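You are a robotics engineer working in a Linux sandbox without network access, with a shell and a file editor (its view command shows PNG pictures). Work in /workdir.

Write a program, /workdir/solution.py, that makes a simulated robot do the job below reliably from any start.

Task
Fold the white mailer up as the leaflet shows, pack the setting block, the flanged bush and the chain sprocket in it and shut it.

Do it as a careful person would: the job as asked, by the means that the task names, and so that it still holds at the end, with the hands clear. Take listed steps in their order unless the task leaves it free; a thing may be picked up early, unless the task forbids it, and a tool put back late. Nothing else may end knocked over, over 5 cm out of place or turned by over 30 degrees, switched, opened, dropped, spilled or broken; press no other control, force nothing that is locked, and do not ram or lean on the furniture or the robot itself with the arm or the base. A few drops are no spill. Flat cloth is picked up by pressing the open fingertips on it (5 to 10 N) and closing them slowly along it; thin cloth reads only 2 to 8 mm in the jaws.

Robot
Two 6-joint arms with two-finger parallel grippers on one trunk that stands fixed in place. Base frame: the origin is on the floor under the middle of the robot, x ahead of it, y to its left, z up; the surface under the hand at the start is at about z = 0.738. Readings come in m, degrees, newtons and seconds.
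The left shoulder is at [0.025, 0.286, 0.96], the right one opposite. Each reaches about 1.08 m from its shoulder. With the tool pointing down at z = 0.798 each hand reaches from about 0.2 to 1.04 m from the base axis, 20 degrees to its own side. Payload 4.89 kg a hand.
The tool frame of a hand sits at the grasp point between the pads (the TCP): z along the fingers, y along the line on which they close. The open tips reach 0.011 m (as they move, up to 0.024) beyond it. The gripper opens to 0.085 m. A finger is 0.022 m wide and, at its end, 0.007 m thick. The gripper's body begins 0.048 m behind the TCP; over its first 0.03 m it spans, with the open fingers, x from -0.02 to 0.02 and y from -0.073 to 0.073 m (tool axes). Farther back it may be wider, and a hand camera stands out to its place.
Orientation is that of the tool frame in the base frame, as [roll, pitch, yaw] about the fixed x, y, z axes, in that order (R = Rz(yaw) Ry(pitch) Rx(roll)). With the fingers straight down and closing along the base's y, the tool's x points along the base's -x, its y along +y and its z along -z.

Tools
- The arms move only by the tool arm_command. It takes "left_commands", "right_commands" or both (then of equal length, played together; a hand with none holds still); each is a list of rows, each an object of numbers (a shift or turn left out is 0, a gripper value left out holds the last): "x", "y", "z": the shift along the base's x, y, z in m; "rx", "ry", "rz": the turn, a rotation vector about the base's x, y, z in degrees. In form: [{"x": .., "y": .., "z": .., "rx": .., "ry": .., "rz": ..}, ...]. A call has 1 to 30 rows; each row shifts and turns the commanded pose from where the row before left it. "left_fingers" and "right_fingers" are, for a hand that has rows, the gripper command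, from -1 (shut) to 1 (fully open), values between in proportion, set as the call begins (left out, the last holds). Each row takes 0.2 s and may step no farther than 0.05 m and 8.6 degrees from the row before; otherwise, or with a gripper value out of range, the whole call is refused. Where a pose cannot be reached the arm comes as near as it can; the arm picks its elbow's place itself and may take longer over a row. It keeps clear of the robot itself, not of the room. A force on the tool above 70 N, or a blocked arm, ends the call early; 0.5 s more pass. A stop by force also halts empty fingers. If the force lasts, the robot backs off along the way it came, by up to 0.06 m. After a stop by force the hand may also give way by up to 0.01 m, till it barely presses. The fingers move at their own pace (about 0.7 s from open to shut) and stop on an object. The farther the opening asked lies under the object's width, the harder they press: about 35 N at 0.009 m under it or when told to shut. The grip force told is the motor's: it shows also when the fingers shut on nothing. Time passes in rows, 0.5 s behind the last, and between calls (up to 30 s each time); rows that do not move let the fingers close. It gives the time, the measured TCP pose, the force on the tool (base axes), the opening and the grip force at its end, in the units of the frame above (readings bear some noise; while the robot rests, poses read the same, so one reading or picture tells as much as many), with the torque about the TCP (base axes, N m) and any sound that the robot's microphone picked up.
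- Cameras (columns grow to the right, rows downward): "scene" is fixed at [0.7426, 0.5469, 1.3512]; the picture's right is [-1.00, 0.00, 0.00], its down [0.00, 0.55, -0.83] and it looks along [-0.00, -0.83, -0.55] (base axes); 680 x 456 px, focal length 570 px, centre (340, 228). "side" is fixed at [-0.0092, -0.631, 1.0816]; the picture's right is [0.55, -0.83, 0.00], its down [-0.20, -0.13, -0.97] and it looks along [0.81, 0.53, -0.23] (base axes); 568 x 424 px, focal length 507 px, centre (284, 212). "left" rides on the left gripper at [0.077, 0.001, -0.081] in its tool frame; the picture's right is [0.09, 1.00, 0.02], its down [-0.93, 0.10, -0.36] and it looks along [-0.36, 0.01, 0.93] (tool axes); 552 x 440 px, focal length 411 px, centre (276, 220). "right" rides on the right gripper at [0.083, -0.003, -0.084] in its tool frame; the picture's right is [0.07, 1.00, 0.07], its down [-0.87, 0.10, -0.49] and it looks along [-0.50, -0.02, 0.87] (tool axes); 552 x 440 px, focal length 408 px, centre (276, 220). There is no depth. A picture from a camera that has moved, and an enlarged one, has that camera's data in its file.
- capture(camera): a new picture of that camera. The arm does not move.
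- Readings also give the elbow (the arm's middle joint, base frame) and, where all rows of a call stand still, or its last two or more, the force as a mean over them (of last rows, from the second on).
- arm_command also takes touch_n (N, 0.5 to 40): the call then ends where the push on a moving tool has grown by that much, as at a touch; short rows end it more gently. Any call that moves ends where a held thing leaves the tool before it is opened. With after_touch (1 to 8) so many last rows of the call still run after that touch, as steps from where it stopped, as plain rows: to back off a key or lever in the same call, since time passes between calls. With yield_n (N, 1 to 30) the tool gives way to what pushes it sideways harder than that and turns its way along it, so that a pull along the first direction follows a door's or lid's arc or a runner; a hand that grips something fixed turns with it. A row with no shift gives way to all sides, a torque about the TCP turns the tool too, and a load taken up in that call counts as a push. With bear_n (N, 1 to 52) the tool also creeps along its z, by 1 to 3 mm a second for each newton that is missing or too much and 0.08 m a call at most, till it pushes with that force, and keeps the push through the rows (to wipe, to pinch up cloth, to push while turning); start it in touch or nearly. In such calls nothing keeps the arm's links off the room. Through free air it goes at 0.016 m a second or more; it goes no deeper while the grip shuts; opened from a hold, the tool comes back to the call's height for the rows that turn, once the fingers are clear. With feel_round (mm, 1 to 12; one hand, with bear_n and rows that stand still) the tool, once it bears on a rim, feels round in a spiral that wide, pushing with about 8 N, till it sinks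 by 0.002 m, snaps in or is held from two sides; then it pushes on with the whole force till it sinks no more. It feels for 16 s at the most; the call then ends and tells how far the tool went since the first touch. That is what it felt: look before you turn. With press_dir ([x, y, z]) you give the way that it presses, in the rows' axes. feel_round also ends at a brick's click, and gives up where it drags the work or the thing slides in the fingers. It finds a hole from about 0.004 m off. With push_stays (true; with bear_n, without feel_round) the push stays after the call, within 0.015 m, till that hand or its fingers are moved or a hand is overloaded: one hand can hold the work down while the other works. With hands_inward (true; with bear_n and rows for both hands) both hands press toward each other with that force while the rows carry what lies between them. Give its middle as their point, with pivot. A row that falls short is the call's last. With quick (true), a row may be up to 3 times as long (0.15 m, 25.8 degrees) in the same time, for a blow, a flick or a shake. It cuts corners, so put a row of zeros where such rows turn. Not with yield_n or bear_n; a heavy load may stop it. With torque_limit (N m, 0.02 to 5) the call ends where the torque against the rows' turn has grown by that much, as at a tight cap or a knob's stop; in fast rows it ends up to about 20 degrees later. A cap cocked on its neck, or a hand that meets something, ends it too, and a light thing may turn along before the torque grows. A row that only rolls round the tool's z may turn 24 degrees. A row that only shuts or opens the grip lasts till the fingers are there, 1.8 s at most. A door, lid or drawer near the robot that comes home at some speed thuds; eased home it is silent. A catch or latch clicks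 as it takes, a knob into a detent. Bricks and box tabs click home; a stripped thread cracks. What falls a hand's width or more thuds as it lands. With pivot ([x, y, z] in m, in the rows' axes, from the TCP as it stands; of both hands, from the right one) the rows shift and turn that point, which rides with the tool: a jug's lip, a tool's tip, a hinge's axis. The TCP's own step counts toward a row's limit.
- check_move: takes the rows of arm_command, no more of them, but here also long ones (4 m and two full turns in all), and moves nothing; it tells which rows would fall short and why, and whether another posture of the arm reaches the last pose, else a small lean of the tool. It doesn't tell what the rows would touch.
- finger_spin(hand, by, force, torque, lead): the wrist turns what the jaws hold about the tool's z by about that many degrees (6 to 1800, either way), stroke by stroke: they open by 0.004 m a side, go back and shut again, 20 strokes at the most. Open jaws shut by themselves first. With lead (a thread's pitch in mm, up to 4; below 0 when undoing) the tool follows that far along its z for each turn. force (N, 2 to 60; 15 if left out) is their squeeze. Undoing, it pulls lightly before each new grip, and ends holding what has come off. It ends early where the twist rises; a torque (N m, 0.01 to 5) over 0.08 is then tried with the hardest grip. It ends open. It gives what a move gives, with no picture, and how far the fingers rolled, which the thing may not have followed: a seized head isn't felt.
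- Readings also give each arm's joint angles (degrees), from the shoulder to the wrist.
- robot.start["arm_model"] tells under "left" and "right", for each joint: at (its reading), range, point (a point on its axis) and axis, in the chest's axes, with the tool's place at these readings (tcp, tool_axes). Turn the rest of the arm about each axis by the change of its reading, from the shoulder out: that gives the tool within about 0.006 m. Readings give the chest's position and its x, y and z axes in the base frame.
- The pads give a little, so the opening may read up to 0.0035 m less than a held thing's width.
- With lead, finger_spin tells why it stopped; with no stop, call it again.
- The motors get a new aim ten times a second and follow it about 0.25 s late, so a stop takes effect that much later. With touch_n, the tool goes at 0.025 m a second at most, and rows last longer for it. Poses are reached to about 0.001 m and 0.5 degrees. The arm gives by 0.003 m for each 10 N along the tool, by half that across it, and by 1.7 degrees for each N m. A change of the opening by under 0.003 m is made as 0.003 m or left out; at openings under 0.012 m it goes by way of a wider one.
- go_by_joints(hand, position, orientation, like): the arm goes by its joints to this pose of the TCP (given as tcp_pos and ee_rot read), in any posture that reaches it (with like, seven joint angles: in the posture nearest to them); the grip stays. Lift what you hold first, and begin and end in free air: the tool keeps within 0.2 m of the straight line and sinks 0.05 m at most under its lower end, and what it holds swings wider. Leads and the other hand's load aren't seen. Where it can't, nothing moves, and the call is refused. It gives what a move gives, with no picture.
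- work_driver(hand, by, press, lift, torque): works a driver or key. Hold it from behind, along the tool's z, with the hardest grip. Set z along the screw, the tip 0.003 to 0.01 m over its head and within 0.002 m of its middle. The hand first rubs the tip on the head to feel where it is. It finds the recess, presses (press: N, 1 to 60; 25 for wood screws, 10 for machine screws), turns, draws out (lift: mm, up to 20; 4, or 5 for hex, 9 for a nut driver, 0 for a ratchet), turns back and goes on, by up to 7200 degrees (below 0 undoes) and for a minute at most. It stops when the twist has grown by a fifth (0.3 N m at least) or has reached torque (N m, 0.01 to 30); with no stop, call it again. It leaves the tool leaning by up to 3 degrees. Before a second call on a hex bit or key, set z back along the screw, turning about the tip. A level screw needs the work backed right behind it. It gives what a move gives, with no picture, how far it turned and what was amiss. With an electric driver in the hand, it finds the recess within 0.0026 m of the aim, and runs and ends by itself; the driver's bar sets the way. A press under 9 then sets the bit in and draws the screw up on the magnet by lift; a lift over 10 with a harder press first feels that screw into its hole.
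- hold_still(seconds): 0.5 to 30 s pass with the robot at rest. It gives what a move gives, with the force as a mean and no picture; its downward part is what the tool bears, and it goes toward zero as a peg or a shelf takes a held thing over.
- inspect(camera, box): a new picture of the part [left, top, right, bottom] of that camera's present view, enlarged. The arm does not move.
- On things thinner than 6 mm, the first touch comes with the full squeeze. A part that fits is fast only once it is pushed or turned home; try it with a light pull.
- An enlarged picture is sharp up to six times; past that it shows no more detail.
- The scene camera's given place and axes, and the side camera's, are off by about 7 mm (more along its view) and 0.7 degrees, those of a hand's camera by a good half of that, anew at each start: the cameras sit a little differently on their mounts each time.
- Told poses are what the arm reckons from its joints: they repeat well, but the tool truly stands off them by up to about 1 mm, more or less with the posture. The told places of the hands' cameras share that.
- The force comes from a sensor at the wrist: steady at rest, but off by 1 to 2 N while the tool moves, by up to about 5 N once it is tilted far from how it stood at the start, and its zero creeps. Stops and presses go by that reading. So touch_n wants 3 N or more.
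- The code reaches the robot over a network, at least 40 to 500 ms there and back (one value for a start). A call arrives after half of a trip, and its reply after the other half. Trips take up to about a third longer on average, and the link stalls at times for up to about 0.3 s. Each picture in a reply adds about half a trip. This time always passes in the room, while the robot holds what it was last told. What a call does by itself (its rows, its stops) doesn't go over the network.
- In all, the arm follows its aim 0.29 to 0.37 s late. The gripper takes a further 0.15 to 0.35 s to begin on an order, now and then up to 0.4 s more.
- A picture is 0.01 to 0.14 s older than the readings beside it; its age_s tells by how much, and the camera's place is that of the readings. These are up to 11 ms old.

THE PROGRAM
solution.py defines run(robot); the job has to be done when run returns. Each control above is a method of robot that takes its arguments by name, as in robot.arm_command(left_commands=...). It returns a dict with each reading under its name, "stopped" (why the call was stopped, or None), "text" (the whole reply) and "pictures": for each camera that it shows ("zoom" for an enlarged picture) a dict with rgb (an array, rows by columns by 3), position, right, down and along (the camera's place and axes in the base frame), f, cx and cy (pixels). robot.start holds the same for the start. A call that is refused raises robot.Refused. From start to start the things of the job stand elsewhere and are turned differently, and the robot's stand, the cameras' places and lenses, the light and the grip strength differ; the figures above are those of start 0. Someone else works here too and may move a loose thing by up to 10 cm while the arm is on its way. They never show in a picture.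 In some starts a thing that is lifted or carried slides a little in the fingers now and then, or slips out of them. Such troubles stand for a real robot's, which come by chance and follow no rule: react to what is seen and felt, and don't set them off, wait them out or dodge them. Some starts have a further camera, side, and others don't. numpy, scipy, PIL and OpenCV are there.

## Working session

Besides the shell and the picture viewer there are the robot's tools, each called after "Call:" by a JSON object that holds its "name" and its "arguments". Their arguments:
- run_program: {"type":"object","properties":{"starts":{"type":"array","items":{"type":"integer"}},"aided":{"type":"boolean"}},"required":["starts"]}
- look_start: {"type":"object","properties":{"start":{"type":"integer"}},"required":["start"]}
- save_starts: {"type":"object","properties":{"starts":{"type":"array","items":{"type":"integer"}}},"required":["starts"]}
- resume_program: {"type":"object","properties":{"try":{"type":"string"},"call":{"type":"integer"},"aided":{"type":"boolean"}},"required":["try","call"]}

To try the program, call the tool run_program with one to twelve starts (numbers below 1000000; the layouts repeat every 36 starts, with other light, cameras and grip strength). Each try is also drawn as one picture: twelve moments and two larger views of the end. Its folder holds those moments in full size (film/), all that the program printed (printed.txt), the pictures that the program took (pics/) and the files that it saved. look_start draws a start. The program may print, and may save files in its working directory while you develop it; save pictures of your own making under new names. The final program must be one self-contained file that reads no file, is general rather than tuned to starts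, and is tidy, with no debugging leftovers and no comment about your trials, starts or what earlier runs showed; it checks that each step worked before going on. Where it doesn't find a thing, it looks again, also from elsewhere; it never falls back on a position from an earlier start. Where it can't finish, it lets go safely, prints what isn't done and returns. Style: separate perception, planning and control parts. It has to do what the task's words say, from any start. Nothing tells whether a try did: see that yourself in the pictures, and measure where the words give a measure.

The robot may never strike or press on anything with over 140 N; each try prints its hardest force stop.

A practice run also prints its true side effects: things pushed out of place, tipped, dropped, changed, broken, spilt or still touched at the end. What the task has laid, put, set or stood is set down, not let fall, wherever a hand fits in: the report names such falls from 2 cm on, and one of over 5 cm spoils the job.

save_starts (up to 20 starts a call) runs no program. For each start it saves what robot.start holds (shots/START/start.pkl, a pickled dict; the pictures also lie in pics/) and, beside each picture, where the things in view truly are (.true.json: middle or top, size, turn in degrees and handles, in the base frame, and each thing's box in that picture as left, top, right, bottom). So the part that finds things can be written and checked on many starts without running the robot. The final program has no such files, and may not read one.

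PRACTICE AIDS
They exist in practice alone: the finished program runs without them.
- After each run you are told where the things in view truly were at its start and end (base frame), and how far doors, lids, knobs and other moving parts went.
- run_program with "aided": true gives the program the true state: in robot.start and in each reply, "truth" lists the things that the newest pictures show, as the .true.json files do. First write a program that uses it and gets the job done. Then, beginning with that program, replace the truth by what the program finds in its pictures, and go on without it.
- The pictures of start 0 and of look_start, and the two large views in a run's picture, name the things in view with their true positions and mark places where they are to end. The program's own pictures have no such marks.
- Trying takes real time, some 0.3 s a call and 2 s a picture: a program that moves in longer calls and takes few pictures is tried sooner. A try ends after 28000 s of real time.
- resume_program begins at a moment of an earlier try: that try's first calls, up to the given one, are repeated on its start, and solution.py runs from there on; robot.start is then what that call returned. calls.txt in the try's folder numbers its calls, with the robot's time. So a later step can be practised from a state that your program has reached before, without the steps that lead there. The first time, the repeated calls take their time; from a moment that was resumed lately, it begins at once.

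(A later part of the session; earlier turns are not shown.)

Call:
{"name": "resume_program", "arguments": {"try": "039_start28", "call": 278, "aided": true}}

```text
start 28: the program crashed; ended at 500 s after 6 calls; force stops 0; side effects: none; picture: runs/040_start28/film.png
truly, at the start (base frame, m): white mailer middle [0.739, -0.076, 0.746], turned -87.0 degrees; setting block middle [0.897, 0.148, 0.754], turned -17.0 degrees; white mailer inside top [0.743, -0.076, 0.747], turned -87.0 degrees; flanged bush middle [0.927, -0.371, 0.754], turned -156.0 degrees; chain sprocket middle [0.758, 0.278, 0.755], turned 176.0 degrees; white mailer right inner wall middle [0.747, -0.238, 0.746], turned to 0.0 degrees (shut 90.0, open 0.0); white mailer right front ear middle [0.67, -0.182, 0.746], turned to -0.0 degrees (shut 90.0, open 0.0); white mailer right wall top middle [0.746, -0.211, 0.746], turned to -0.0 degrees (shut 90.0, open 0.0); white mailer right outer wall middle [0.744, -0.184, 0.746], turned to -0.0 degrees (shut 90.0, open 0.0); white mailer left front ear middle [0.659, 0.022, 0.746], turned to -0.0 degrees (shut 90.0, open 0.0); white mailer left inner wall middle [0.73, 0.087, 0.746], turned to 0.0 degrees (shut 90.0, open 0.0); white mailer left wall top middle [0.731, 0.06, 0.746], turned to -0.0 degrees (shut 90.0, open 0.0); white mailer right back ear middle [0.819, -0.174, 0.746], turned to 0.0 degrees (shut 90.0, open 0.0); white mailer left outer wall middle [0.733, 0.032, 0.746], turned to -0.0 degrees (shut 90.0, open 0.0); white mailer front wall middle [0.663, -0.08, 0.746], turned to 0.0 degrees (shut 90.0, open 0.0); white mailer left back ear middle [0.808, 0.03, 0.746], turned to 0.0 degrees (shut 90.0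, open 0.0)
truly, at the end (base frame, m): white mailer middle [0.666, -0.085, 0.746], turned -100.0 degrees; setting block middle [0.897, 0.148, 0.754], turned -17.0 degrees; white mailer inside top [0.67, -0.085, 0.747], turned -100.0 degrees; flanged bush middle [0.927, -0.371, 0.754], turned -156.0 degrees; chain sprocket middle [0.758, 0.278, 0.755], turned 176.0 degrees; white mailer back wall middle [0.717, -0.094, 0.771], turned to 90.4 degrees (shut 90.0, open 0.0); white mailer lid middle [0.717, -0.094, 0.845], turned to -0.6 degrees (shut 90.0, open 0.0); white mailer tuck flap middle [0.701, -0.091, 0.908], turned to 52.3 degrees (shut 90.0, open 0.0); white mailer right back ear middle [0.681, -0.169, 0.769], turned to 89.4 degrees (shut 90.0, open 0.0); white mailer left back ear middle [0.709, -0.011, 0.769], turned to 89.4 degrees (shut 90.0, open 0.0); white mailer right inner wall middle [0.653, -0.16, 0.771], turned to 86.0 degrees (shut 90.0, open 0.0); white mailer left inner wall middle [0.68, -0.009, 0.771], turned to 84.7 degrees (shut 90.0, open 0.0); white mailer right wall top middle [0.653, -0.164, 0.795], turned to 93.2 degrees (shut 90.0, open 0.0); white mailer right outer wall middle [0.652, -0.167, 0.771], turned to 89.4 degrees (shut 90.0, open 0.0); white mailer right lid wing middle [0.688, -0.168, 0.846], turned to 68.0 degrees (shut 90.0, open 0.0); white mailer left wall top middle [0.68, -0.006, 0.795], turned to 94.5 degrees (shut 90.0, open 0.0)
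truly, parts that move: white mailer right inner wall turns from 90 (shut) to 0 (open) degrees: 0 at the start, 0 to 86 on the way, 86 at the end; white mailer right front ear turns from 90 (shut) to 0 (open) degrees: -0 at the start, -0 to 89.4 on the way, 89.4 at the end; white mailer right wall top turns from 90 (shut) to 0 (open) degrees: -0 at the start, -0 to 93.2 on the way, 93.2 at the end; white mailer right outer wall turns from 90 (shut) to 0 (open) degrees: -0 at the start, -0 to 89.4 on the way, 89.4 at the end; white mailer left front ear turns from 90 (shut) to 0 (open) degrees: -0 at the start, -0 to -0 on the way, -0 at the end; white mailer left inner wall turns from 90 (shut) to 0 (open) degrees: 0 at the start, 0 to 84.7 on the way, 84.7 at the end; white mailer left wall top turns from 90 (shut) to 0 (open) degrees: -0 at the start, -0 to 94.5 on the way, 94.5 at the end; white mailer right back ear turns from 90 (shut) to 0 (open) degrees: 0 at the start, 0 to 89.4 on the way, 89.4 at the end
  frame [ 0.6663 -0.085   0.7445] -100.0
[12.2, 59.3, 0.0, 51.9, 87.9, 80.8, -159.6]
!! 499.7 stopped in row 10 (left hand): the arm was blocked (arm near left hand out of reach, approached as far as the arm can: row 10 (row 10: the arm would meet the other arm; short by 0.007 m and 3.0 degrees) l: e [0. 0. 0.] F [ 1.2 -1.4  0.9]
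Traceback (most recent call last):
  File "solution.py", line 300, in run
    shut(b,'left',F,-1)
    ~~~~^^^^^^^^^^^^^^^
  File "solution.py", line 285, in shut
    fly(b,h,C(25,215),**fingers(h,w)); print(b.r[h+'_joint angles'])
    ~~~^^^^^^^^^^^^^^^^^^^^^^^^^^^^^^
  File "solution.py", line 149, in fly
    go(b,h,P,step=0.04,turn=8,**kw)
    ~~^^^^^^^^^^^^^^^^^^^^^^^^^^^^^
  File "solution.py", line 157, in go
    r=_go2(b,h,poses,**kw)
  File "solution.py", line 152, in go
    r=_go(b,h,poses,**kw); assert 'out of reach' not in r['text']
                                  ^^^^^^^^^^^^^^^^^^^^^^^^^^^^^^^
AssertionError
```

```bash
cd /workdir && ls && cat dev/lib0.py
```

```text
dev
pics
runs
shots
solution.py
start0
w
import numpy as np, cv2, pickle, time
from scipy.spatial.transform import Rotation as Ro
np.set_printoptions(precision=4,suppress=True,linewidth=150)
def A(*a): return np.array(a,float)
def unit(v): v=np.asarray(v,float); return v/np.linalg.norm(v)
def rot(axis,deg): return Ro.from_rotvec(unit(axis)*np.radians(deg)).as_matrix()
def tool(z,x=None,y=None):
    z=unit(z)
    if y is not None:
        y=np.asarray(y,float); y=unit(y-z*(y@z)); x=np.cross(y,z)
    else:
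        x=np.asarray(x,float); x=unit(x-z*(x@z)); y=np.cross(z,x)
    return np.stack([x,y,z],1)
class Bot:
    def __init__(s,robot):
        s.robot=robot; s.r=robot.start; s.cmd={}; s.T={}; s.n=0; s.dirty=set()
        for h in ('left','right'): s.cmd[h]=s.pose(h)
        s.note(robot.start)
    def note(s,r):
        for t in r.get('truth',[]) or []: s.T[t['name'].replace('white mailer ','')]=dict(t,time=r.get('time_s',s.r.get('time_s')))
    def pose(s,h): return np.array(s.r[h+'_tcp_pos']),Ro.from_euler('xyz',s.r[h+'_ee_rot'],degrees=True).as_matrix()
    def force(s,h): return np.array(s.r[h+'_force'])
    def move(s,left=None,right=None,step=0.03,turn=7,lf=None,rf=None,**kw):
        for h in ('left','right'):
            if h in s.dirty and {'left':left,'right':right}[h] is not None: s.cmd[h]=s.pose(h); s.dirty.discard(h)
        paths={h:[s.cmd[h]]+list(p) for h,p in (('left',left),('right',right)) if p is not None}
        N=max(len(p) for p in paths.values())
        for p in paths.values(): p+= [p[-1]]*(N-len(p))
        rows={h:[] for h in paths}
        for i in range(1,N):
            D={h:(p[i][0]-p[i-1][0],np.degrees(Ro.from_matrix(p[i][1]@p[i-1][1].T).as_rotvec())) for h,p in paths.items()}
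            n=int(max(max(np.linalg.norm(d)/step,np.linalg.norm(w)/turn) for d,w in D.values())-1e-6)+1
            for h,(d,w) in D.items(): rows[h]+=[dict(zip(['x','y','z','rx','ry','rz'],map(float,list(d/n)+list(w/n))))]*n
        M=len(next(iter(rows.values())))
        for k in range(0,M,30):
            a={h+'_commands':r[k:k+30] for h,r in rows.items()}
            if lf is not None: a['left_fingers']=lf
            if rf is not None: a['right_fingers']=rf
            s.r=s.robot.arm_command(**a,**kw); s.note(s.r)
            if s.r['stopped']: break
        for h,p in paths.items(): s.cmd[h]=s.pose(h) if s.r['stopped'] else p[-1]
        extra=[l for l in s.r['text'].split('\n') if not l.startswith(('left_','right_','chest','time_s','left joints','right joints','stopped','stops so far'))]
        F=getattr(s,'F',None); Q=F.R.T if F else np.eye(3)
        s.info=' '.join([(s.r['stopped'] or '')[:60],*[e[:200] for e in extra]]+[f"{h[0]}: e {np.round(Q@(s.pose(h)[0]-s.cmd[h][0])*1000,1)} F {np.round(Q@s.force(h),1)}" for h in paths])
        if (s.r['stopped'] and 'touch_n' not in kw and 'left the tool' not in s.r['stopped']) or extra: print('!!',s.r['time_s'],s.info)
        return s.r
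    def settle(s,**kw):
        g={h:[s.cmd[h]] for h in kw}
        for h in kw: s.cmd[h]=s.pose(h)
        s.move(**g)
    def grip(s,h,w):
        s.r=s.robot.arm_command(**{h+'_commands':[{}],h+'_fingers':float(np.clip(w/0.0425-1,-1,1))}); return s.r
    def snap(s,cam,name=None,box=None):
        r=s.robot.capture(camera=cam) if box is None else s.robot.inspect(camera=cam,box=[int(b) for b in box])
        s.note(r); p=list(r['pictures'].values())[0]
        if name:
            cv2.imwrite(f'{s.n:02d}_{name}.png',p['rgb'][:,:,::-1]); pickle.dump(p,open(f'{s.n:02d}_{name}.pkl','wb')); s.n+=1
        s.last=r
        return p
    def zoom(s,cam,c,rad,name=None):
        if not hasattr(s,'fixed'): s.fixed={}
        if cam not in s.fixed: s.fixed[cam]=s.robot.start['pictures'][cam] if cam in s.robot.start.get('pictures',{}) else s.snap(cam)
        p=s.fixed[cam]; q=c-p['position']; z=q@p['along']; u=q@p['right']/z*p['f']+p['cx']; v=q@p['down']/z*p['f']+p['cy']; r=rad/z*p['f']
        H,W=p['rgb'].shape[:2]
        return s.snap(cam,name,[max(0,u-r*W/H),max(0,v-r),min(W,u+r*W/H),min(H,v+r)])
    def angles(s):
        short=lambda n:''.join(w[0] for w in n.replace('white mailer ','').split())
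        print(' ',getattr(s,'info',''),'|',' '.join(f"{short(t['name'])}={t['now']:.0f}" for t in sorted(s.last.get('truth',[]),key=lambda t:t['name']) if abs(t.get('now',0))>0.6),*[(*t['centre'][:2],t['yaw'],t['tilt']) for t in s.last.get('truth',[]) if t['name']=='white mailer'])
    def rel(s,h,d): return (s.cmd[h][0]+np.asarray(d),s.cmd[h][1])
class Frame:
    def __init__(s,c,yaw): s.c=np.array(c,float); s.R=rot([0,0,1],yaw)
    def p(s,x,y,z): return s.c+s.R@A(x,y,z)/1000
    def v(s,x,y,z): return s.R@A(x,y,z)
    def loc(s,p): return s.R.T@(np.array(p)-s.c)*1000
    def tip(s,p,z,x=None,y=None,ext=24):
        R=s.R@tool(z,x,y); return s.p(*p)-R[:,2]*ext/1000,R
def cs(d): return np.cos(np.radians(d)),np.sin(np.radians(d))
def mailer_frame(b,z):
    T=b.T; m=T['white mailer']; return Frame([m['centre'][0],m['centre'][1],z],m['yaw'])
def sync(b,h): b.cmd[h]=b.pose(h)
def mailer_frame(b,z):
    T=b.T; m=T['white mailer']; t=m['time']
    ref={'front wall':(0,-51.5),'back wall':(0,51.5),'left outer wall':(-83,0),'right outer wall':(83,0)}
    P=[(np.array(v)/1000,np.array(T[k]['pivot'][:2])) for k,v in ref.items() if k in T and T[k]['time']==t]+[(np.zeros(2),np.array(m['centre'][:2]))]
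    a=np.array([p[0] for p in P]); c=np.array([p[1] for p in P]); a0=a-a.mean(0); c0=c-c.mean(0)
    yaw=m['yaw']
    if len(P)>3:
        y2=np.degrees(np.arctan2((a0[:,0]*c0[:,1]-a0[:,1]*c0[:,0]).sum(),(a0*c0).sum())); yaw=yaw+np.clip((y2-yaw+180)%360-180,-.5,.5)
    o=c.mean(0)-rot([0,0,1],yaw)[:2,:2]@a.mean(0)
    return Frame([o[0],o[1],z],yaw)
def about(F,pose,pt,axis,deg):
    Q=rot(F.v(*axis),deg); c=F.p(*pt); return c+Q@(pose[0]-c),Q@pose[1]
```

```bash
cd /workdir && cat dev/lib1.py
```

```text
def ext(w): return 24+np.sqrt(57**2-(w/2-6)**2)-56.7
def R2(p,q,a):
    c,s=cs(a); return p*c-q*s,p*s+q*c
def look(b,c=(0,0,30),rad=0.15,name=None,cam='side'):
    b.zoom(cam,b.F.p(*c),rad,name); b.angles()
def torque(b,h): return np.round(b.F.R.T@np.array(b.r[h+'_wrist_torque']),3)
def go(b,h,poses,**kw): return b.move(**{h:poses},**kw)
def press(b,h,n,rows=6): return b.move(**{h:[b.cmd[h]]*rows},bear_n=n,press_dir=[0,0,-1],push_stays=True)
def where(b,h,e=24):
    p,R=b.pose(h); return np.round(b.F.loc(p+R[:,2]*e/1000),1)
def refit(b,z=0.7445,cam='scene'):
    b.snap(cam); b.F=mailer_frame(b,z); print('  frame',b.F.c,round(np.degrees(np.arctan2(b.F.R[1,0],b.F.R[0,0])),2)); return b.F
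def at(F,c,z,x=None,y=None,off=(0,0,24)):
    R=F.R@tool(z,x,y); return F.p(*c)-R@A(*off)/1000,R
def tilt(az,t):
    c,s=cs(t); ca,sa=cs(az); return A(-s*ca,-s*sa,-c)
def travel(b,h,pose,**kw):
    b.r=b.robot.go_by_joints(hand=h,position=[float(v) for v in pose[0]],orientation=[float(v) for v in Ro.from_matrix(pose[1]).as_euler('xyz',degrees=True)],**kw); b.cmd[h]=b.pose(h); print('travel',b.r['time_s'],b.r[h+'_joint angles'])
class Arm:
    def __init__(s,model,chest):
        use=[0,1,3,4,5,6]
        s.q0=np.radians(np.array(model['at'])[use]); s.lim=np.radians(np.array(model['range'])[use])
        s.pt=np.array(model['point'])[use]+chest; s.ax=np.array([unit(model['axis'][i]) for i in use])
        s.tcp=np.array(model['tcp'])+chest; s.R0=np.array(model['tool_axes']).T
    def fk(s,q):
        R=np.eye(3); t=np.zeros(3); P=[]; W=[]
        for p,a,d in zip(s.pt,s.ax,q-s.q0):
            P.append(R@p+t); W.append(R@a)
            Q=cv2.Rodrigues(a*d)[0]; t=t+R@(p-Q@p); R=R@Q
        return R@s.tcp+t,R@s.R0,np.array(P),np.array(W)
    def ik(s,pose,q,n=40):
        q=q.copy()
        for _ in range(n):
            p,R,P,W=s.fk(q); e=np.r_[pose[0]-p,0.3*cv2.Rodrigues(pose[1]@R.T)[0].ravel()]
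            if np.linalg.norm(e)<2e-4: return q,True
            J=np.vstack([np.cross(W,p-P).T,0.3*W.T]); d=J.T@np.linalg.solve(J@J.T+1e-5*np.eye(6),e)
            q+=d/max(1,np.abs(d).max()/0.3)
        return q,False
def joints(b,h): return np.radians(np.array(b.r[h+'_joint angles'])[[0,1,3,4,5,6]])
def arm(b,h):
    if not hasattr(b,'arms'):
        m=b.robot.start.get('arm_model') or pickle.load(open('/workdir/shots/28/start.pkl','rb'))['arm_model']
        b.arms={k:Arm(m[k],A(0,0,0.96)) for k in m}
    return b.arms[h]
def solve(a,pose):
    p0,R0,_,_=a.fk(a.q0); z=pose[1][:,2]; ax=np.cross(R0[:,2],z); ang=np.degrees(np.arctan2(np.linalg.norm(ax),R0[:,2]@z)); q=a.q0
    for u in (0.34,0.67,1):
        q,ok=a.ik((p0+(pose[0]-p0)*u,(rot(ax,ang*u) if ang>.01 else np.eye(3))@R0),q)
    R=a.fk(q)[1]; q=q.copy(); q[5]+=np.sign(a.ax[5]@R0[:,2])*np.arctan2(R[:,1]@pose[1][:,0],R[:,0]@pose[1][:,0])
    q,ok=a.ik(pose,q); q[5]=(q[5]+np.pi)%(2*np.pi)-np.pi
    return q,ok
def fly(b,h,pose,**kw):
    a=arm(b,h); q1,ok=solve(a,pose); q0=joints(b,h); p0=b.cmd[h][0]
    assert ok and (q1>a.lim[:,0]).all() and (q1<a.lim[:,1]).all(),(ok,np.degrees(q1))
    n=int(np.degrees(np.abs(q1-q0)).max()/15)+1
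    P=[(p0+(pose[0]-p0)*i/n,a.fk(q0+(q1-q0)*i/n)[1]) for i in range(1,n)]+[pose]
    go(b,h,P,step=0.04,turn=8,**kw)
_go=go
def go(b,h,poses,**kw):
    r=_go(b,h,poses,**kw); assert 'out of reach' not in r['text']
    return r

_go2=go
def go(b,h,poses,**kw):
    r=_go2(b,h,poses,**kw)
    if r['stopped'] and 'left the tool' in r['stopped']: r=_go2(b,h,poses,**kw)
    return r
def yaw(F): return np.degrees(np.arctan2(F.R[1,0],F.R[0,0]))
HALF=[(0,-89.5),(5.5,-91),(9.5,-95),(11,-100.5),(80.5,-100.5),(102.5,-96.5),(127.5,-82.3),(127.5,-53),(133,-53),(133,-49),(186.3,-46),(186.3,46),(133,49),(133,53),(127.5,53),(127.5,82.3),(102.5,96.5),(73,102),(85,107.8),(99,122.5),(112,145.3),(112,179.5),(73,193.3),(67.5,221),(61,236.5),(46,243)]
OUT=np.array(HALF+[(-x,y) for x,y in HALF[:0:-1]],'f4')
def slide(b,G):
    for it in range(6):
        F=refit(b); d=(yaw(G)-yaw(F)+180)%360-180; e=G.c-F.c
        if abs(d)<1.5 and np.linalg.norm(e)<0.004: break
        k=min(1,50/max(abs(d),1)); mid=Frame(F.c,yaw(F)+d*k/2); u=(mid.R.T@A(0,1,0))[:2]
        pts={}
        for h,sg in (('left',1),('right',-1)):
            best=max(((r*cs(a)[0]-abs(a)*1.5,r,a) for r in range(70,171,10) for a in range(-25,26,5) if cv2.pointPolygonTest(OUT,tuple(map(float,R2(*(sg*r*u),a))),True)>14))
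            pts[h]=R2(*(sg*best[1]*u),best[2])
        def P(h,t,z):
            H=Frame(F.c+e*t,yaw(F)+d*k*t); R=rot([0,0,1],d*k*(t-.5))@tool((0,0,-1),x=(-1,0,0))
            return H.p(*pts[h],z)+A(0,0,.024),R
        for h in pts:
            if it==0: fly(b,h,P(h,0,60),**{h[0]+'f':-1})
        b.move(**{h:[P(h,0,40),P(h,0,6)] for h in pts})
        b.move(**{h:[b.cmd[h]]*3 for h in pts},bear_n=10)
        b.move(**{h:[P(h,t,6) for t in np.linspace(0,1,8)[1:]] for h in pts},turn=5,step=0.015,bear_n=10); print(pts,b.info)
        for n in range(2):
            for h in pts: sync(b,h)
            if not b.move(**{h:[b.rel(h,A(0,0,.06))] for h in pts})['stopped']: break
        b.move(left=[b.rel('left',A(-.1,0,.05))])
    return F
def wallpose(F,front,sx,a,back=0):
    if front: c,s=cs(45); P=at(F,(sx*(66+back*c),-78-back*s,1.5),(-sx*c,s,0),x=(-sx*s,-c,0)); return about(F,P,(0,-51.5,1.5),(-1,0,0),a)
    c,s=cs(30); P=at(F,(sx*(68+back*c),99+back*s,1.5),(-sx*c,-s,0),x=(-sx*s,c,0)); return about(F,P,(0,51.5,1.5),(1,0,0),a)
def solve2(a,pose,flip):
    q,ok=solve(a,pose)
    if flip:
        q=q.copy(); q[3]-=np.pi; q[4]*=-1; q[5]+=np.pi; q,ok=a.ik(pose,q); q[5]=(q[5]+np.pi)%(2*np.pi)-np.pi
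    return q,ok
def swing(b,h,pose,flip):
    q,ok=solve2(arm(b,h),pose,flip); assert ok; d=[float(v) for v in np.degrees(q)]
    travel(b,h,pose,like=d[:2]+[0.]+d[2:]); b.cmd[h]=pose; b.settle(**{h:1})
def hold(b,h,F,sx,n=25):
    L=lambda z:at(F,(-sx*40,10,z),unit((sx*.3,.55,-1)),x=(0,-1,0),off=(8,0,24))
    fly(b,h,(L(15)[0]-L(15)[1][:,2]*.13,L(15)[1]),**{h[0]+'f':-1}); go(b,h,[L(12)]); b.settle(**{h:1}); press(b,h,n)
def earpose(F,sx,sy,phi,r=32,z=22,gap=0):
    th=80+12*cs(phi)[0]; c,s=cs(phi)
    k=9.5+gap
    x=80+r*c+k*s; y=51.5+z/np.tan(np.radians(th))-r*s+k*c
    ty=np.interp(phi,[60,160],[0,.4]) if sy>0 else 0
    return at(F,(sx*x,sy*y,z),(-sx*.85,sy*ty,-1),x=(sx,0,0),off=(0,0,18))
def earpose(F,sx,sy,phi,gap=0,w=44,r=28,z=33):
    th=np.interp(phi,[0,30,90,140],[80,89,89,85]); c,s=cs(phi)
    k=1.5+3.5*abs(c)+gap
    x=80+r*c+k*s; y=51.5+z/np.tan(np.radians(th))-r*s+k*c
    return at(F,(sx*x,sy*(y+w/2+3.5),z),(-sx*.866,0,-.5),x=(0,0,-1),off=(-11,0,ext(w)))
def fingers(h,w): return {h[0]+'f':w/42.5-1}
def ears(b,h,F,sx,cam='side'):
    for sy in (-1,1):
        E=lambda phi,**k:earpose(F,sx,sy,phi,**k)
        P=E(0,gap=14); out=lambda P,d=.06,z=0:(P[0]+F.v(sx*d,0,z),P[1])
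        if sy<0: fly(b,h,out(P,.04,.06),**fingers(h,44)); print(b.r[h+'_joint angles'])
        go(b,h,[out(P,.04),P]); b.settle(**{h:1})
        go(b,h,[E(x) for x in range(0,141,10)]); look(b,(sx*70,0,30),0.1,'e140',cam)
        go(b,h,[at(F,(sx*58,sy*49,33),(-sx*.866,0,-.5),x=(0,0,-1),off=(-11,0,24))],**fingers(h,8)); b.robot.hold_still(seconds=3); look(b,(sx*70,0,30),0.1,'pinch',cam)
        go(b,h,[E(140)]*4,**fingers(h,44)); go(b,h,[E(100),out(E(100),.06)]); look(b,(sx*70,0,30),0.1,'rest',cam)
def sidepose(F,sx,x,z,t,w=50,face=1):
    # point on the tip of the inner finger: face=1 its back, face=0 its pad
    R=F.R@tool((-sx*cs(t)[1],0,-cs(t)[0]),x=(0,-1,0)); s=np.sign(R[:,1]@F.v(-sx,0,0.01))
    return F.p(sx*x,0,z)-R@A(0,s*(w/2+7*face),ext(w))/1000,R
def carry(b,h,F,G,xs):
    P=lambda H,z:at(H,(0,-54,z),(0,0,-1),x=(xs,0,0))
    fly(b,h,P(F,150),**fingers(h,40)); go(b,h,[P(F,22)]); print(b.r[h+'_joint angles']); b.grip(h,0)
    d=(yaw(G)-yaw(F)+180)%360-180
    go(b,h,[P(Frame(F.c+(G.c-F.c)*t,yaw(F)+d*t),22) for t in np.linspace(0,1,20)[1:]]); b.settle(**{h:1}); print(b.r[h+'_joint angles'])
    b.grip(h,.03); go(b,h,[P(G,150)])
def leave(b,h,d=.13):
    sync(b,h); P=b.cmd[h]; go(b,h,[(P[0]+A(0,0,.015),P[1]),(P[0]+A(0,0,.015)-P[1][:,2]*d,P[1])])
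def sidewall(b,h,F,sx,cam='side'):
    def S(x,z,t,y=0,**k):
        P=about(F,sidepose(F,sx,x,z,t,**k),(sx*x,0,z),(1,0,0),12*np.interp(t,[35,55],[1,0])); return P[0]+F.v(0,min(y,-8)/1000,0),P[1]
    go(b,h,[b.rel(h,F.v(sx*.07,0,.04))]); fly(b,h,S(215,40,55,-42,w=0),**fingers(h,0)); go(b,h,[S(205,-12,55,-42,w=0),S(174,-12,55,-42,w=0)]); print(b.r[h+'_joint angles'])
    def up(a,w=0): c,s=cs(a); return S(83+87*c+1.5*s,1.5+87*s-1.5*c,np.interp(a,[35,90],[55,35]),np.interp(a,[20,60],[-42,0]),w=w)
    go(b,h,[up(a) for a in range(0,61,10)]); look(b,(sx*100,0,50),0.13,'u60',cam)
    b.grip(h,.05); look(b,(sx*100,0,50),0.13,'open',cam)
    def roll(p):
        c,s=cs(p); c2,s2=cs(p/2)
        return S(83-6*s2-33*s+1.5*c,51.5+6*c2+33*c+1.5*s,np.interp(p,[0,100],[35,0]),face=np.interp(p,[70,110],[1,0]))
    for a0,a1 in ((0,90),(90,150)):
        go(b,h,[roll(a) for a in np.linspace(a0,a1,10)]); look(b,(sx*70,0,50),0.11,'r%d'%a1,cam)
def earhold(b,h,F,sx,n=12,cam='side'):
    c,s=cs(35); P=lambda z,x=80:at(F,(sx*x,-3,z),(0,s,-c),x=(0,-1,0),off=(0,0,5.5))
    go(b,h,[b.rel(h,A(0,0,.07))]); fly(b,h,P(100,77),**fingers(h,36)); print(b.r[h+'_joint angles']); go(b,h,[P(37,77),P(37)]); b.settle(**{h:1}); b.grip(h,0.0015); look(b,(sx*70,0,30),0.1,'eh',cam)
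    press(b,h,34,14); print(where(b,h,5.5)); sync(b,h); press(b,h,n,6); look(b,(sx*70,0,30),0.1,'eh2',cam); print(where(b,h,5.5))
def click(b,h,F,sx,cam='side'):
    P=lambda z,x=80:at(F,(sx*x,-6,z),(0,.21,-1),x=(0,-1,0))
    for w in (26,14,5):
        go(b,h,[P(24)]*5,**fingers(h,w)); look(b,(sx*70,0,30),0.08,'p',cam)
    sync(b,h); go(b,h,[b.cmd[h]]*8,bear_n=10,push_stays=True); look(b,(sx*70,0,30),0.08,'n',cam)
def wallgrip(F,sx,z,x=80): return at(F,(sx*x,-6,z),(0,.21,-1),x=(0,-1,0))
def click(b,h,F,sx,cam='side'):
    P=lambda z,x=80:wallgrip(F,sx,z,x)
    def rep(n): look(b,(sx*70,0,30),0.08,n,cam); print('   ',b.r[h+'_gripper_width'],where(b,h))
    for w,z in ((30,19),(0,19),(0,22)):
        go(b,h,[P(z)]*5,**fingers(h,w)); rep('p')
    b.grip(h,.06); rep('o'); go(b,h,[P(70)]); b.grip(h,0); go(b,h,[P(59,78)])
    press(b,h,15,8); rep('n'); print({k:v for k,v in b.r.items() if not k.startswith(('left','right','text','chest','truth'))})
    sync(b,h); go(b,h,[P(70)])
def wallhold(b,h,F,sx):
    P=lambda z,x=80:wallgrip(F,sx,z,x)
    b.grip(h,.03); go(b,h,[P(24)]); b.settle(**{h:1}); b.grip(h,0); press(b,h,10)
def sidetool(F,sx,c,t,off=(0,0,24)): return at(F,c,(-sx*cs(t)[1],0,-cs(t)[0]),x=(sx,0,0),off=off)
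def back(P,d): return P[0]-P[1][:,2]*d,P[1]
def shift(F,P,x,y,z): return P[0]+F.v(x,y,z)/1000,P[1]
def wing(b,h,F,sx,cam,top=138):
    def W(phi,gap=0,r=28):
        c,s=cs(phi); k=1.5+gap
        return sidetool(F,sx,(sx*(72+r*c+k*s),51.5-r*s+k*c+8*np.clip(3*c,-1,1),115),60,off=(-11,0,24))
    fly(b,h,shift(F,W(0,15),sx*60,0,20),**fingers(h,0)); go(b,h,[W(0,15)]+[W(a) for a in np.linspace(0,top,15)]); look(b,(0,30,110),.13,'w',cam)
    go(b,h,[W(a) for a in np.linspace(top,80,6)]+[shift(F,W(80),sx*70,0,0)]); look(b,(0,30,110),.13,'wr',cam)
def flappt(al,be,r,n=1.5):
    c,s=cs(al); c2,s2=cs(al+be)
    return 51.5-99.5*s-r*s2+n*c2,51+99.5*c+r*c2+n*s2
def backstop(b,h,F,sx):
    c,s=cs(25); P=lambda y,z:at(F,(0,y,z),(0,-s,-c),x=(0,1,0),off=(-11,0,ext(70)))
    fly(b,h,shift(F,P(95,60),sx*190,0,60),**fingers(h,70)); go(b,h,[P(95,60),P(62,22),P(54,22)]); print(b.r[h+'_joint angles'])
def shut(b,h,F,sx,cam='side'):
    w=40
    def C(y,z,t=30,which=-1):
        c,s=cs(t); R=F.R@tool((0,s,-c),x=(sx,0,0)); k=np.sign(R[:,1]@F.v(0,1,0))*which
        return F.p(0,y,z)-R@A(0,k*w/2,ext(w))/1000,R
    fly(b,h,C(25,215),**fingers(h,w)); print(b.r[h+'_joint angles'])
    be=lambda al:np.interp(al,[0,8,25,50,64,71],[48,80,100,112,114,108])
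    go(b,h,[C(*flappt(0,48,26))])
    for a0,a1 in ((0,10),(10,25),(25,45),(45,60),(60,71)):
        go(b,h,[C(*flappt(a,be(a),26)) for a in np.linspace(a0,a1,6)[1:]]); look(b,(0,0,80),.11,'a%d'%a1,cam)
    for y,z,t in ((-11,73,20),(-21,72,20),(-26,62,20),(-28,54,20)):
        go(b,h,[C(y,z,t,1)],step=.005); look(b,(0,0,60),.1,'z%d'%z,cam)
    sync(b,h); press(b,h,8); look(b,(0,0,60),.1,'n',cam)
    sync(b,h); go(b,h,[b.rel(h,A(0,0,.08))]); look(b,(0,0,60),.1,'up',cam)
```

```bash
cd /workdir && for e in e7 e9 e11 e12 e13 e14; do echo "#### $e"; cat dev/$e.py; done; cat w/mk.sh w/last.sh w/sheet.py w/util.py
```

```text
#### e7
def run(robot):
    b=Bot(robot)
    G=Frame([0.6425,-0.028,0.7445],170)
    F=slide(b,G)
    b.move(left=[b.rel('left',A(0,.1,.1))],right=[b.rel('right',A(0,-.1,.1))])
    for h,front in (('left',1),('right',0)):
        W=lambda a,back=0:wallpose(F,front,1,a,back)
        P=W(0,90); swing(b,h,(P[0]+A(0,0,.15),P[1]),1); go(b,h,[P,W(0)],**{h[0]+'f':-.2}); b.settle(**{h:1}); print(b.r[h+'_joint angles'])
        b.grip(h,0); look(b,(50,0,30),.2,'g','scene')
        cur=0
        for a in (45,90,125,141):
            go(b,h,[W(x) for x in np.linspace(cur,a,8)[1:]]); cur=a; look(b,(0,0,50),0.2,'a%d'%a,'scene')
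        print(b.r[h+'_joint angles'])
        robot.hold_still(seconds=30); robot.hold_still(seconds=30)
        go(b,h,[W(x) for x in np.linspace(cur,88,8)[1:]])
        b.grip(h,0.03); go(b,h,[W(88,90)]); go(b,h,[b.rel(h,A(-.05,.1*(2*front-1),.1))]); swing(b,h,(A(.5,.3*(2*front-1),1.0),tool((0,0,-1),x=(-1,0,0))),0); look(b,(0,30,80),0.2,'end','scene')
        F=refit(b)
#### e9
def run(robot):
    b=Bot(robot)
    F=refit(b)
    carry(b,'left',F,Frame([.609,-.0735,.7445],-100),1)
    F=refit(b,cam='side')
    hold(b,'left',F,1)
    F=refit(b,cam='side')
    h='right'; sx=1
    ears(b,h,F,sx)
    def S(x,z,t,y=0,**k):
        P=sidepose(F,sx,x,z,t,**k); return P[0]+F.v(0,y/1000,0),P[1]
    go(b,h,[b.rel(h,F.v(sx*.07,0,.04))]); fly(b,h,S(215,40,55,-42),**fingers(h,50)); go(b,h,[S(205,-18,55,-42),S(174,-18,55,-42)]); print(b.r[h+'_joint angles']); b.settle(right=1)
    look(b,(100,0,30),0.13,'s')
    def up(a): c,s=cs(a); return S(83+89*c+1.5*s,1.5+89*s-1.5*c,np.interp(a,[35,90],[55,35]),np.interp(a,[10,45],[-42,0]))
    for a0,a1 in ((-10,30),(30,60),(60,90)):
        go(b,h,[up(a) for a in np.linspace(a0,a1,6)[1:]]); look(b,(100,0,50),0.13,'u%d'%a1)
    def roll(p):
        c,s=cs(p); c2,s2=cs(p/2)
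        return S(83-6*s2-33*s+1.5*c,51.5+6*c2+33*c+1.5*s,np.interp(p,[0,100],[35,0]),face=np.interp(p,[70,110],[1,0]))
    for a0,a1 in ((0,30),(30,60),(60,90),(90,120),(120,150)):
        go(b,h,[roll(a) for a in np.linspace(a0,a1,6)[1:]]); look(b,(70,0,50),0.11,'r%d'%a1)
    look(b,(70,0,30),0.1,'e','scene')
#### e11
def run(robot):
    b=Bot(robot)
    F=refit(b,cam='scene')
    earhold(b,'left',F,-1,cam='scene')
    leave(b,'right'); F=refit(b,cam='side'); look(b,name='h')
    ears(b,'right',F,1)
    sidewall(b,'right',F,1)
    click(b,'right',F,1)
    h='right'; sync(b,h); b.grip(h,.05); look(b,(70,0,30),0.08,'up')
#### e12
def run(robot):
    b=Bot(robot)
    F=refit(b,cam='side')
    go(b,'right',[wallgrip(F,1,70)]); wallhold(b,'right',F,1)
    h='left'; press(b,h,2); sync(b,h); b.grip(h,.025); leave(b,h,.06); F=refit(b,cam='side'); look(b)
    sidewall(b,h,F,-1,'scene'); click(b,h,F,-1,'scene')
    go(b,h,[b.rel(h,F.v(-.15,0,.1))]); F=refit(b); look(b,name='e',cam='scene')
    h='right'; press(b,h,2); sync(b,h); go(b,h,[b.rel(h,F.v(0,.06,0))]); b.grip(h,.03); go(b,h,[b.rel(h,A(0,0,.07)),b.rel(h,F.v(.15,0,.17))]); F=refit(b); look(b,name='e',cam='scene'); look(b,name='e')
#### e13
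def run(robot):
    b=Bot(robot)
    F=refit(b,cam='side')
    G=sidetool(F,-1,(-58,51.5,116),55)
    fly(b,'left',back(G,.1),**fingers(b and 'left',36)); go(b,'left',[G]); b.settle(left=1); b.grip('left',0); look(b,(0,30,110),.13,'g')
    h='right'; wing(b,h,F,1,'side')
    def K(be,gap=0):
        y,z=flappt(0,be,30,1.5+gap); return sidetool(F,1,(25,y+8*np.clip(3*cs(be)[0],-1,1),z),35,off=(11,0,24))
    go(b,h,[shift(F,K(0,15),110,0,0),K(0,15)]+[K(a) for a in np.linspace(0,110,12)]); look(b,(0,30,110),.13,'f')
    go(b,h,[K(a) for a in (100,80,60,50)]+[back(K(50),.05)]); look(b,(0,30,110),.13,'fr')
    P=about(F,sidetool(F,1,(42,51.5,171),55),(0,51.5,150.5),(1,0,0),55)
    go(b,h,[back(P,.07)]); go(b,h,[back(P,.07)]*3+[P],**fingers(h,30)); print(b.r[h+'_joint angles']); b.grip(h,0); look(b,(0,30,110),.13,'fg')
    b.grip('left',.03); go(b,'left',[back(G,.1)]); wing(b,'left',F,-1,'side')
    b.grip(h,.03); go(b,h,[back(P,.07)]); look(b,(0,30,110),.13,'end'); look(b,(0,30,110),.13,'end','scene')
#### e14
def run(robot):
    b=Bot(robot)
    F=refit(b,cam='side')
    go(b,'right',[b.rel('right',F.v(.06,0,0))])
    backstop(b,'right',F,1)
    go(b,'left',[b.rel('left',F.v(0,0,.12))])
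    shut(b,'left',F,-1)
cd /workdir; cat dev/lib0.py dev/lib1.py dev/$1.py > solution.py
d=$(ls -d /workdir/runs/* | tail -1); cat $d/printed.txt | cut -c1-${1:-200}
import sys,glob,cv2,numpy as np,os
runs=sorted(glob.glob('runs/*'))
d=runs[-1] if sys.argv[1]=='-' else [r for r in runs if os.path.basename(r).startswith(sys.argv[1])][-1]
pat=sys.argv[2] if len(sys.argv)>2 else '[0-9]*.png'
nc=int(sys.argv[3]) if len(sys.argv)>3 else 4
W=int(sys.argv[4]) if len(sys.argv)>4 else 450
fs=sorted(sum([glob.glob(d+'/'+p) for p in pat.split(',')],[]))
ims=[]
for f in fs:
    im=cv2.imread(f); H=int(W*0.72); k=min(W/im.shape[1],H/im.shape[0]); im=cv2.resize(im,None,fx=k,fy=k,interpolation=cv2.INTER_AREA)
    o=np.zeros((H,W,3),'u1'); o[:im.shape[0],:im.shape[1]]=im[:H,:W]
    cv2.putText(o,os.path.basename(f)[:-4],(3,14),0,.5,(0,255,255),1); ims.append(o)
while len(ims)%nc: ims.append(ims[0]*0)
cv2.imwrite('w/a.png',np.vstack([np.hstack(ims[i:i+nc]) for i in range(0,len(ims),nc)]))
print(d,len(fs))
import pickle,numpy as np,cv2,json
def start(i): return pickle.load(open(f'/workdir/shots/{i}/start.pkl','rb'))
def truth(i):
    th={}
    for c in ['scene','left','right','side']:
        for t in json.load(open(f'/workdir/shots/{i}/pics/000_{c}.true.json'))['things']: th[t['name']]=t
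    return th
def topview(p,z,x0=0.45,x1=1.35,y0=-0.7,y1=0.7,S=500):
    xs=np.arange(x1,x0,-1/S); ys=np.arange(y1,y0,-1/S)
    Y,X=np.meshgrid(ys,xs); P=np.stack([X,Y,0*X+z],-1)
    q=P-p['position']; d=q@p['along']
    u=(q@p['right'])/d*p['f']+p['cx']-.5; v=(q@p['down'])/d*p['f']+p['cy']-.5
    u[d<=0]=-10
    im=cv2.remap(np.ascontiguousarray(p['rgb'][:,:,::-1]),u.astype('f4'),v.astype('f4'),cv2.INTER_LINEAR)
    for x in np.arange(np.ceil(x0*10),x1*10)/10:
        cv2.putText(im,f'{x:.1f}',(0,int((x1-x)*S)+4),0,.4,(0,255,255))
        for y in np.arange(np.ceil(y0*10),y1*10)/10: cv2.circle(im,(int((y1-y)*S),int((x1-x)*S)),1,(0,0,255),-1)
    for y in np.arange(np.ceil(y0*10),y1*10)/10: cv2.putText(im,f'{y:.1f}',(int((y1-y)*S)-12,im.shape[0]-3),0,.4,(0,255,255))
    return im
```

View /workdir/start0/pics/000_scene.png

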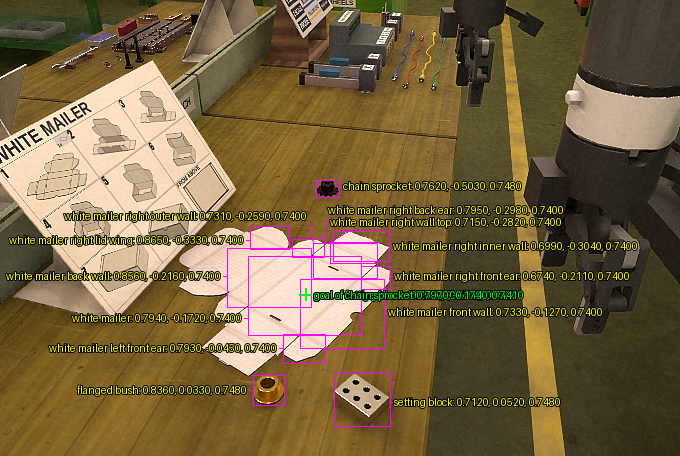

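```bash
cd /workdir && ls runs | tail -5; ls runs/039_start28 runs/040_start28; python w/sheet.py 039 '*end*.png' 2 700; cat runs/040_start28/printed.txt | cut -c1-300
```

```text
036_start28
037_start28
038_start28
039_start28
040_start28
runs/039_start28:
00_g.pkl
00_g.png
01_w.pkl
01_w.png
02_wr.pkl
02_wr.png
03_f.pkl
03_f.png
04_fr.pkl
04_fr.png
05_fg.pkl
05_fg.png
06_w.pkl
06_w.png
07_wr.pkl
07_wr.png
08_end.pkl
08_end.png
09_end.pkl
09_end.png
calls.txt
film
film.png
pics
printed.txt
solution.py

runs/040_start28:
calls.txt
film
film.png
pics
printed.txt
solution.py
runs/039_start28 2
  frame [ 0.6663 -0.085   0.7445] -100.0
[12.2, 59.3, 0.0, 51.9, 87.9, 80.8, -159.6]
!! 499.7 stopped in row 10 (left hand): the arm was blocked (arm near left hand out of reach, approached as far as the arm can: row 10 (row 10: the arm would meet the other arm; short by 0.007 m and 3.0 degrees) l: e [0. 0. 0.] F [ 1.2 -1.4  0.9]
Traceback (most recent call last):
  File "solution.py", line 300, in run
    shut(b,'left',F,-1)
    ~~~~^^^^^^^^^^^^^^^
  File "solution.py", line 285, in shut
    fly(b,h,C(25,215),**fingers(h,w)); print(b.r[h+'_joint angles'])
    ~~~^^^^^^^^^^^^^^^^^^^^^^^^^^^^^^
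  File "solution.py", line 149, in fly
    go(b,h,P,step=0.04,turn=8,**kw)
    ~~^^^^^^^^^^^^^^^^^^^^^^^^^^^^^
  File "solution.py", line 157, in go
    r=_go2(b,h,poses,**kw)
  File "solution.py", line 152, in go
    r=_go(b,h,poses,**kw); assert 'out of reach' not in r['text']
                                  ^^^^^^^^^^^^^^^^^^^^^^^^^^^^^^^
AssertionError
```

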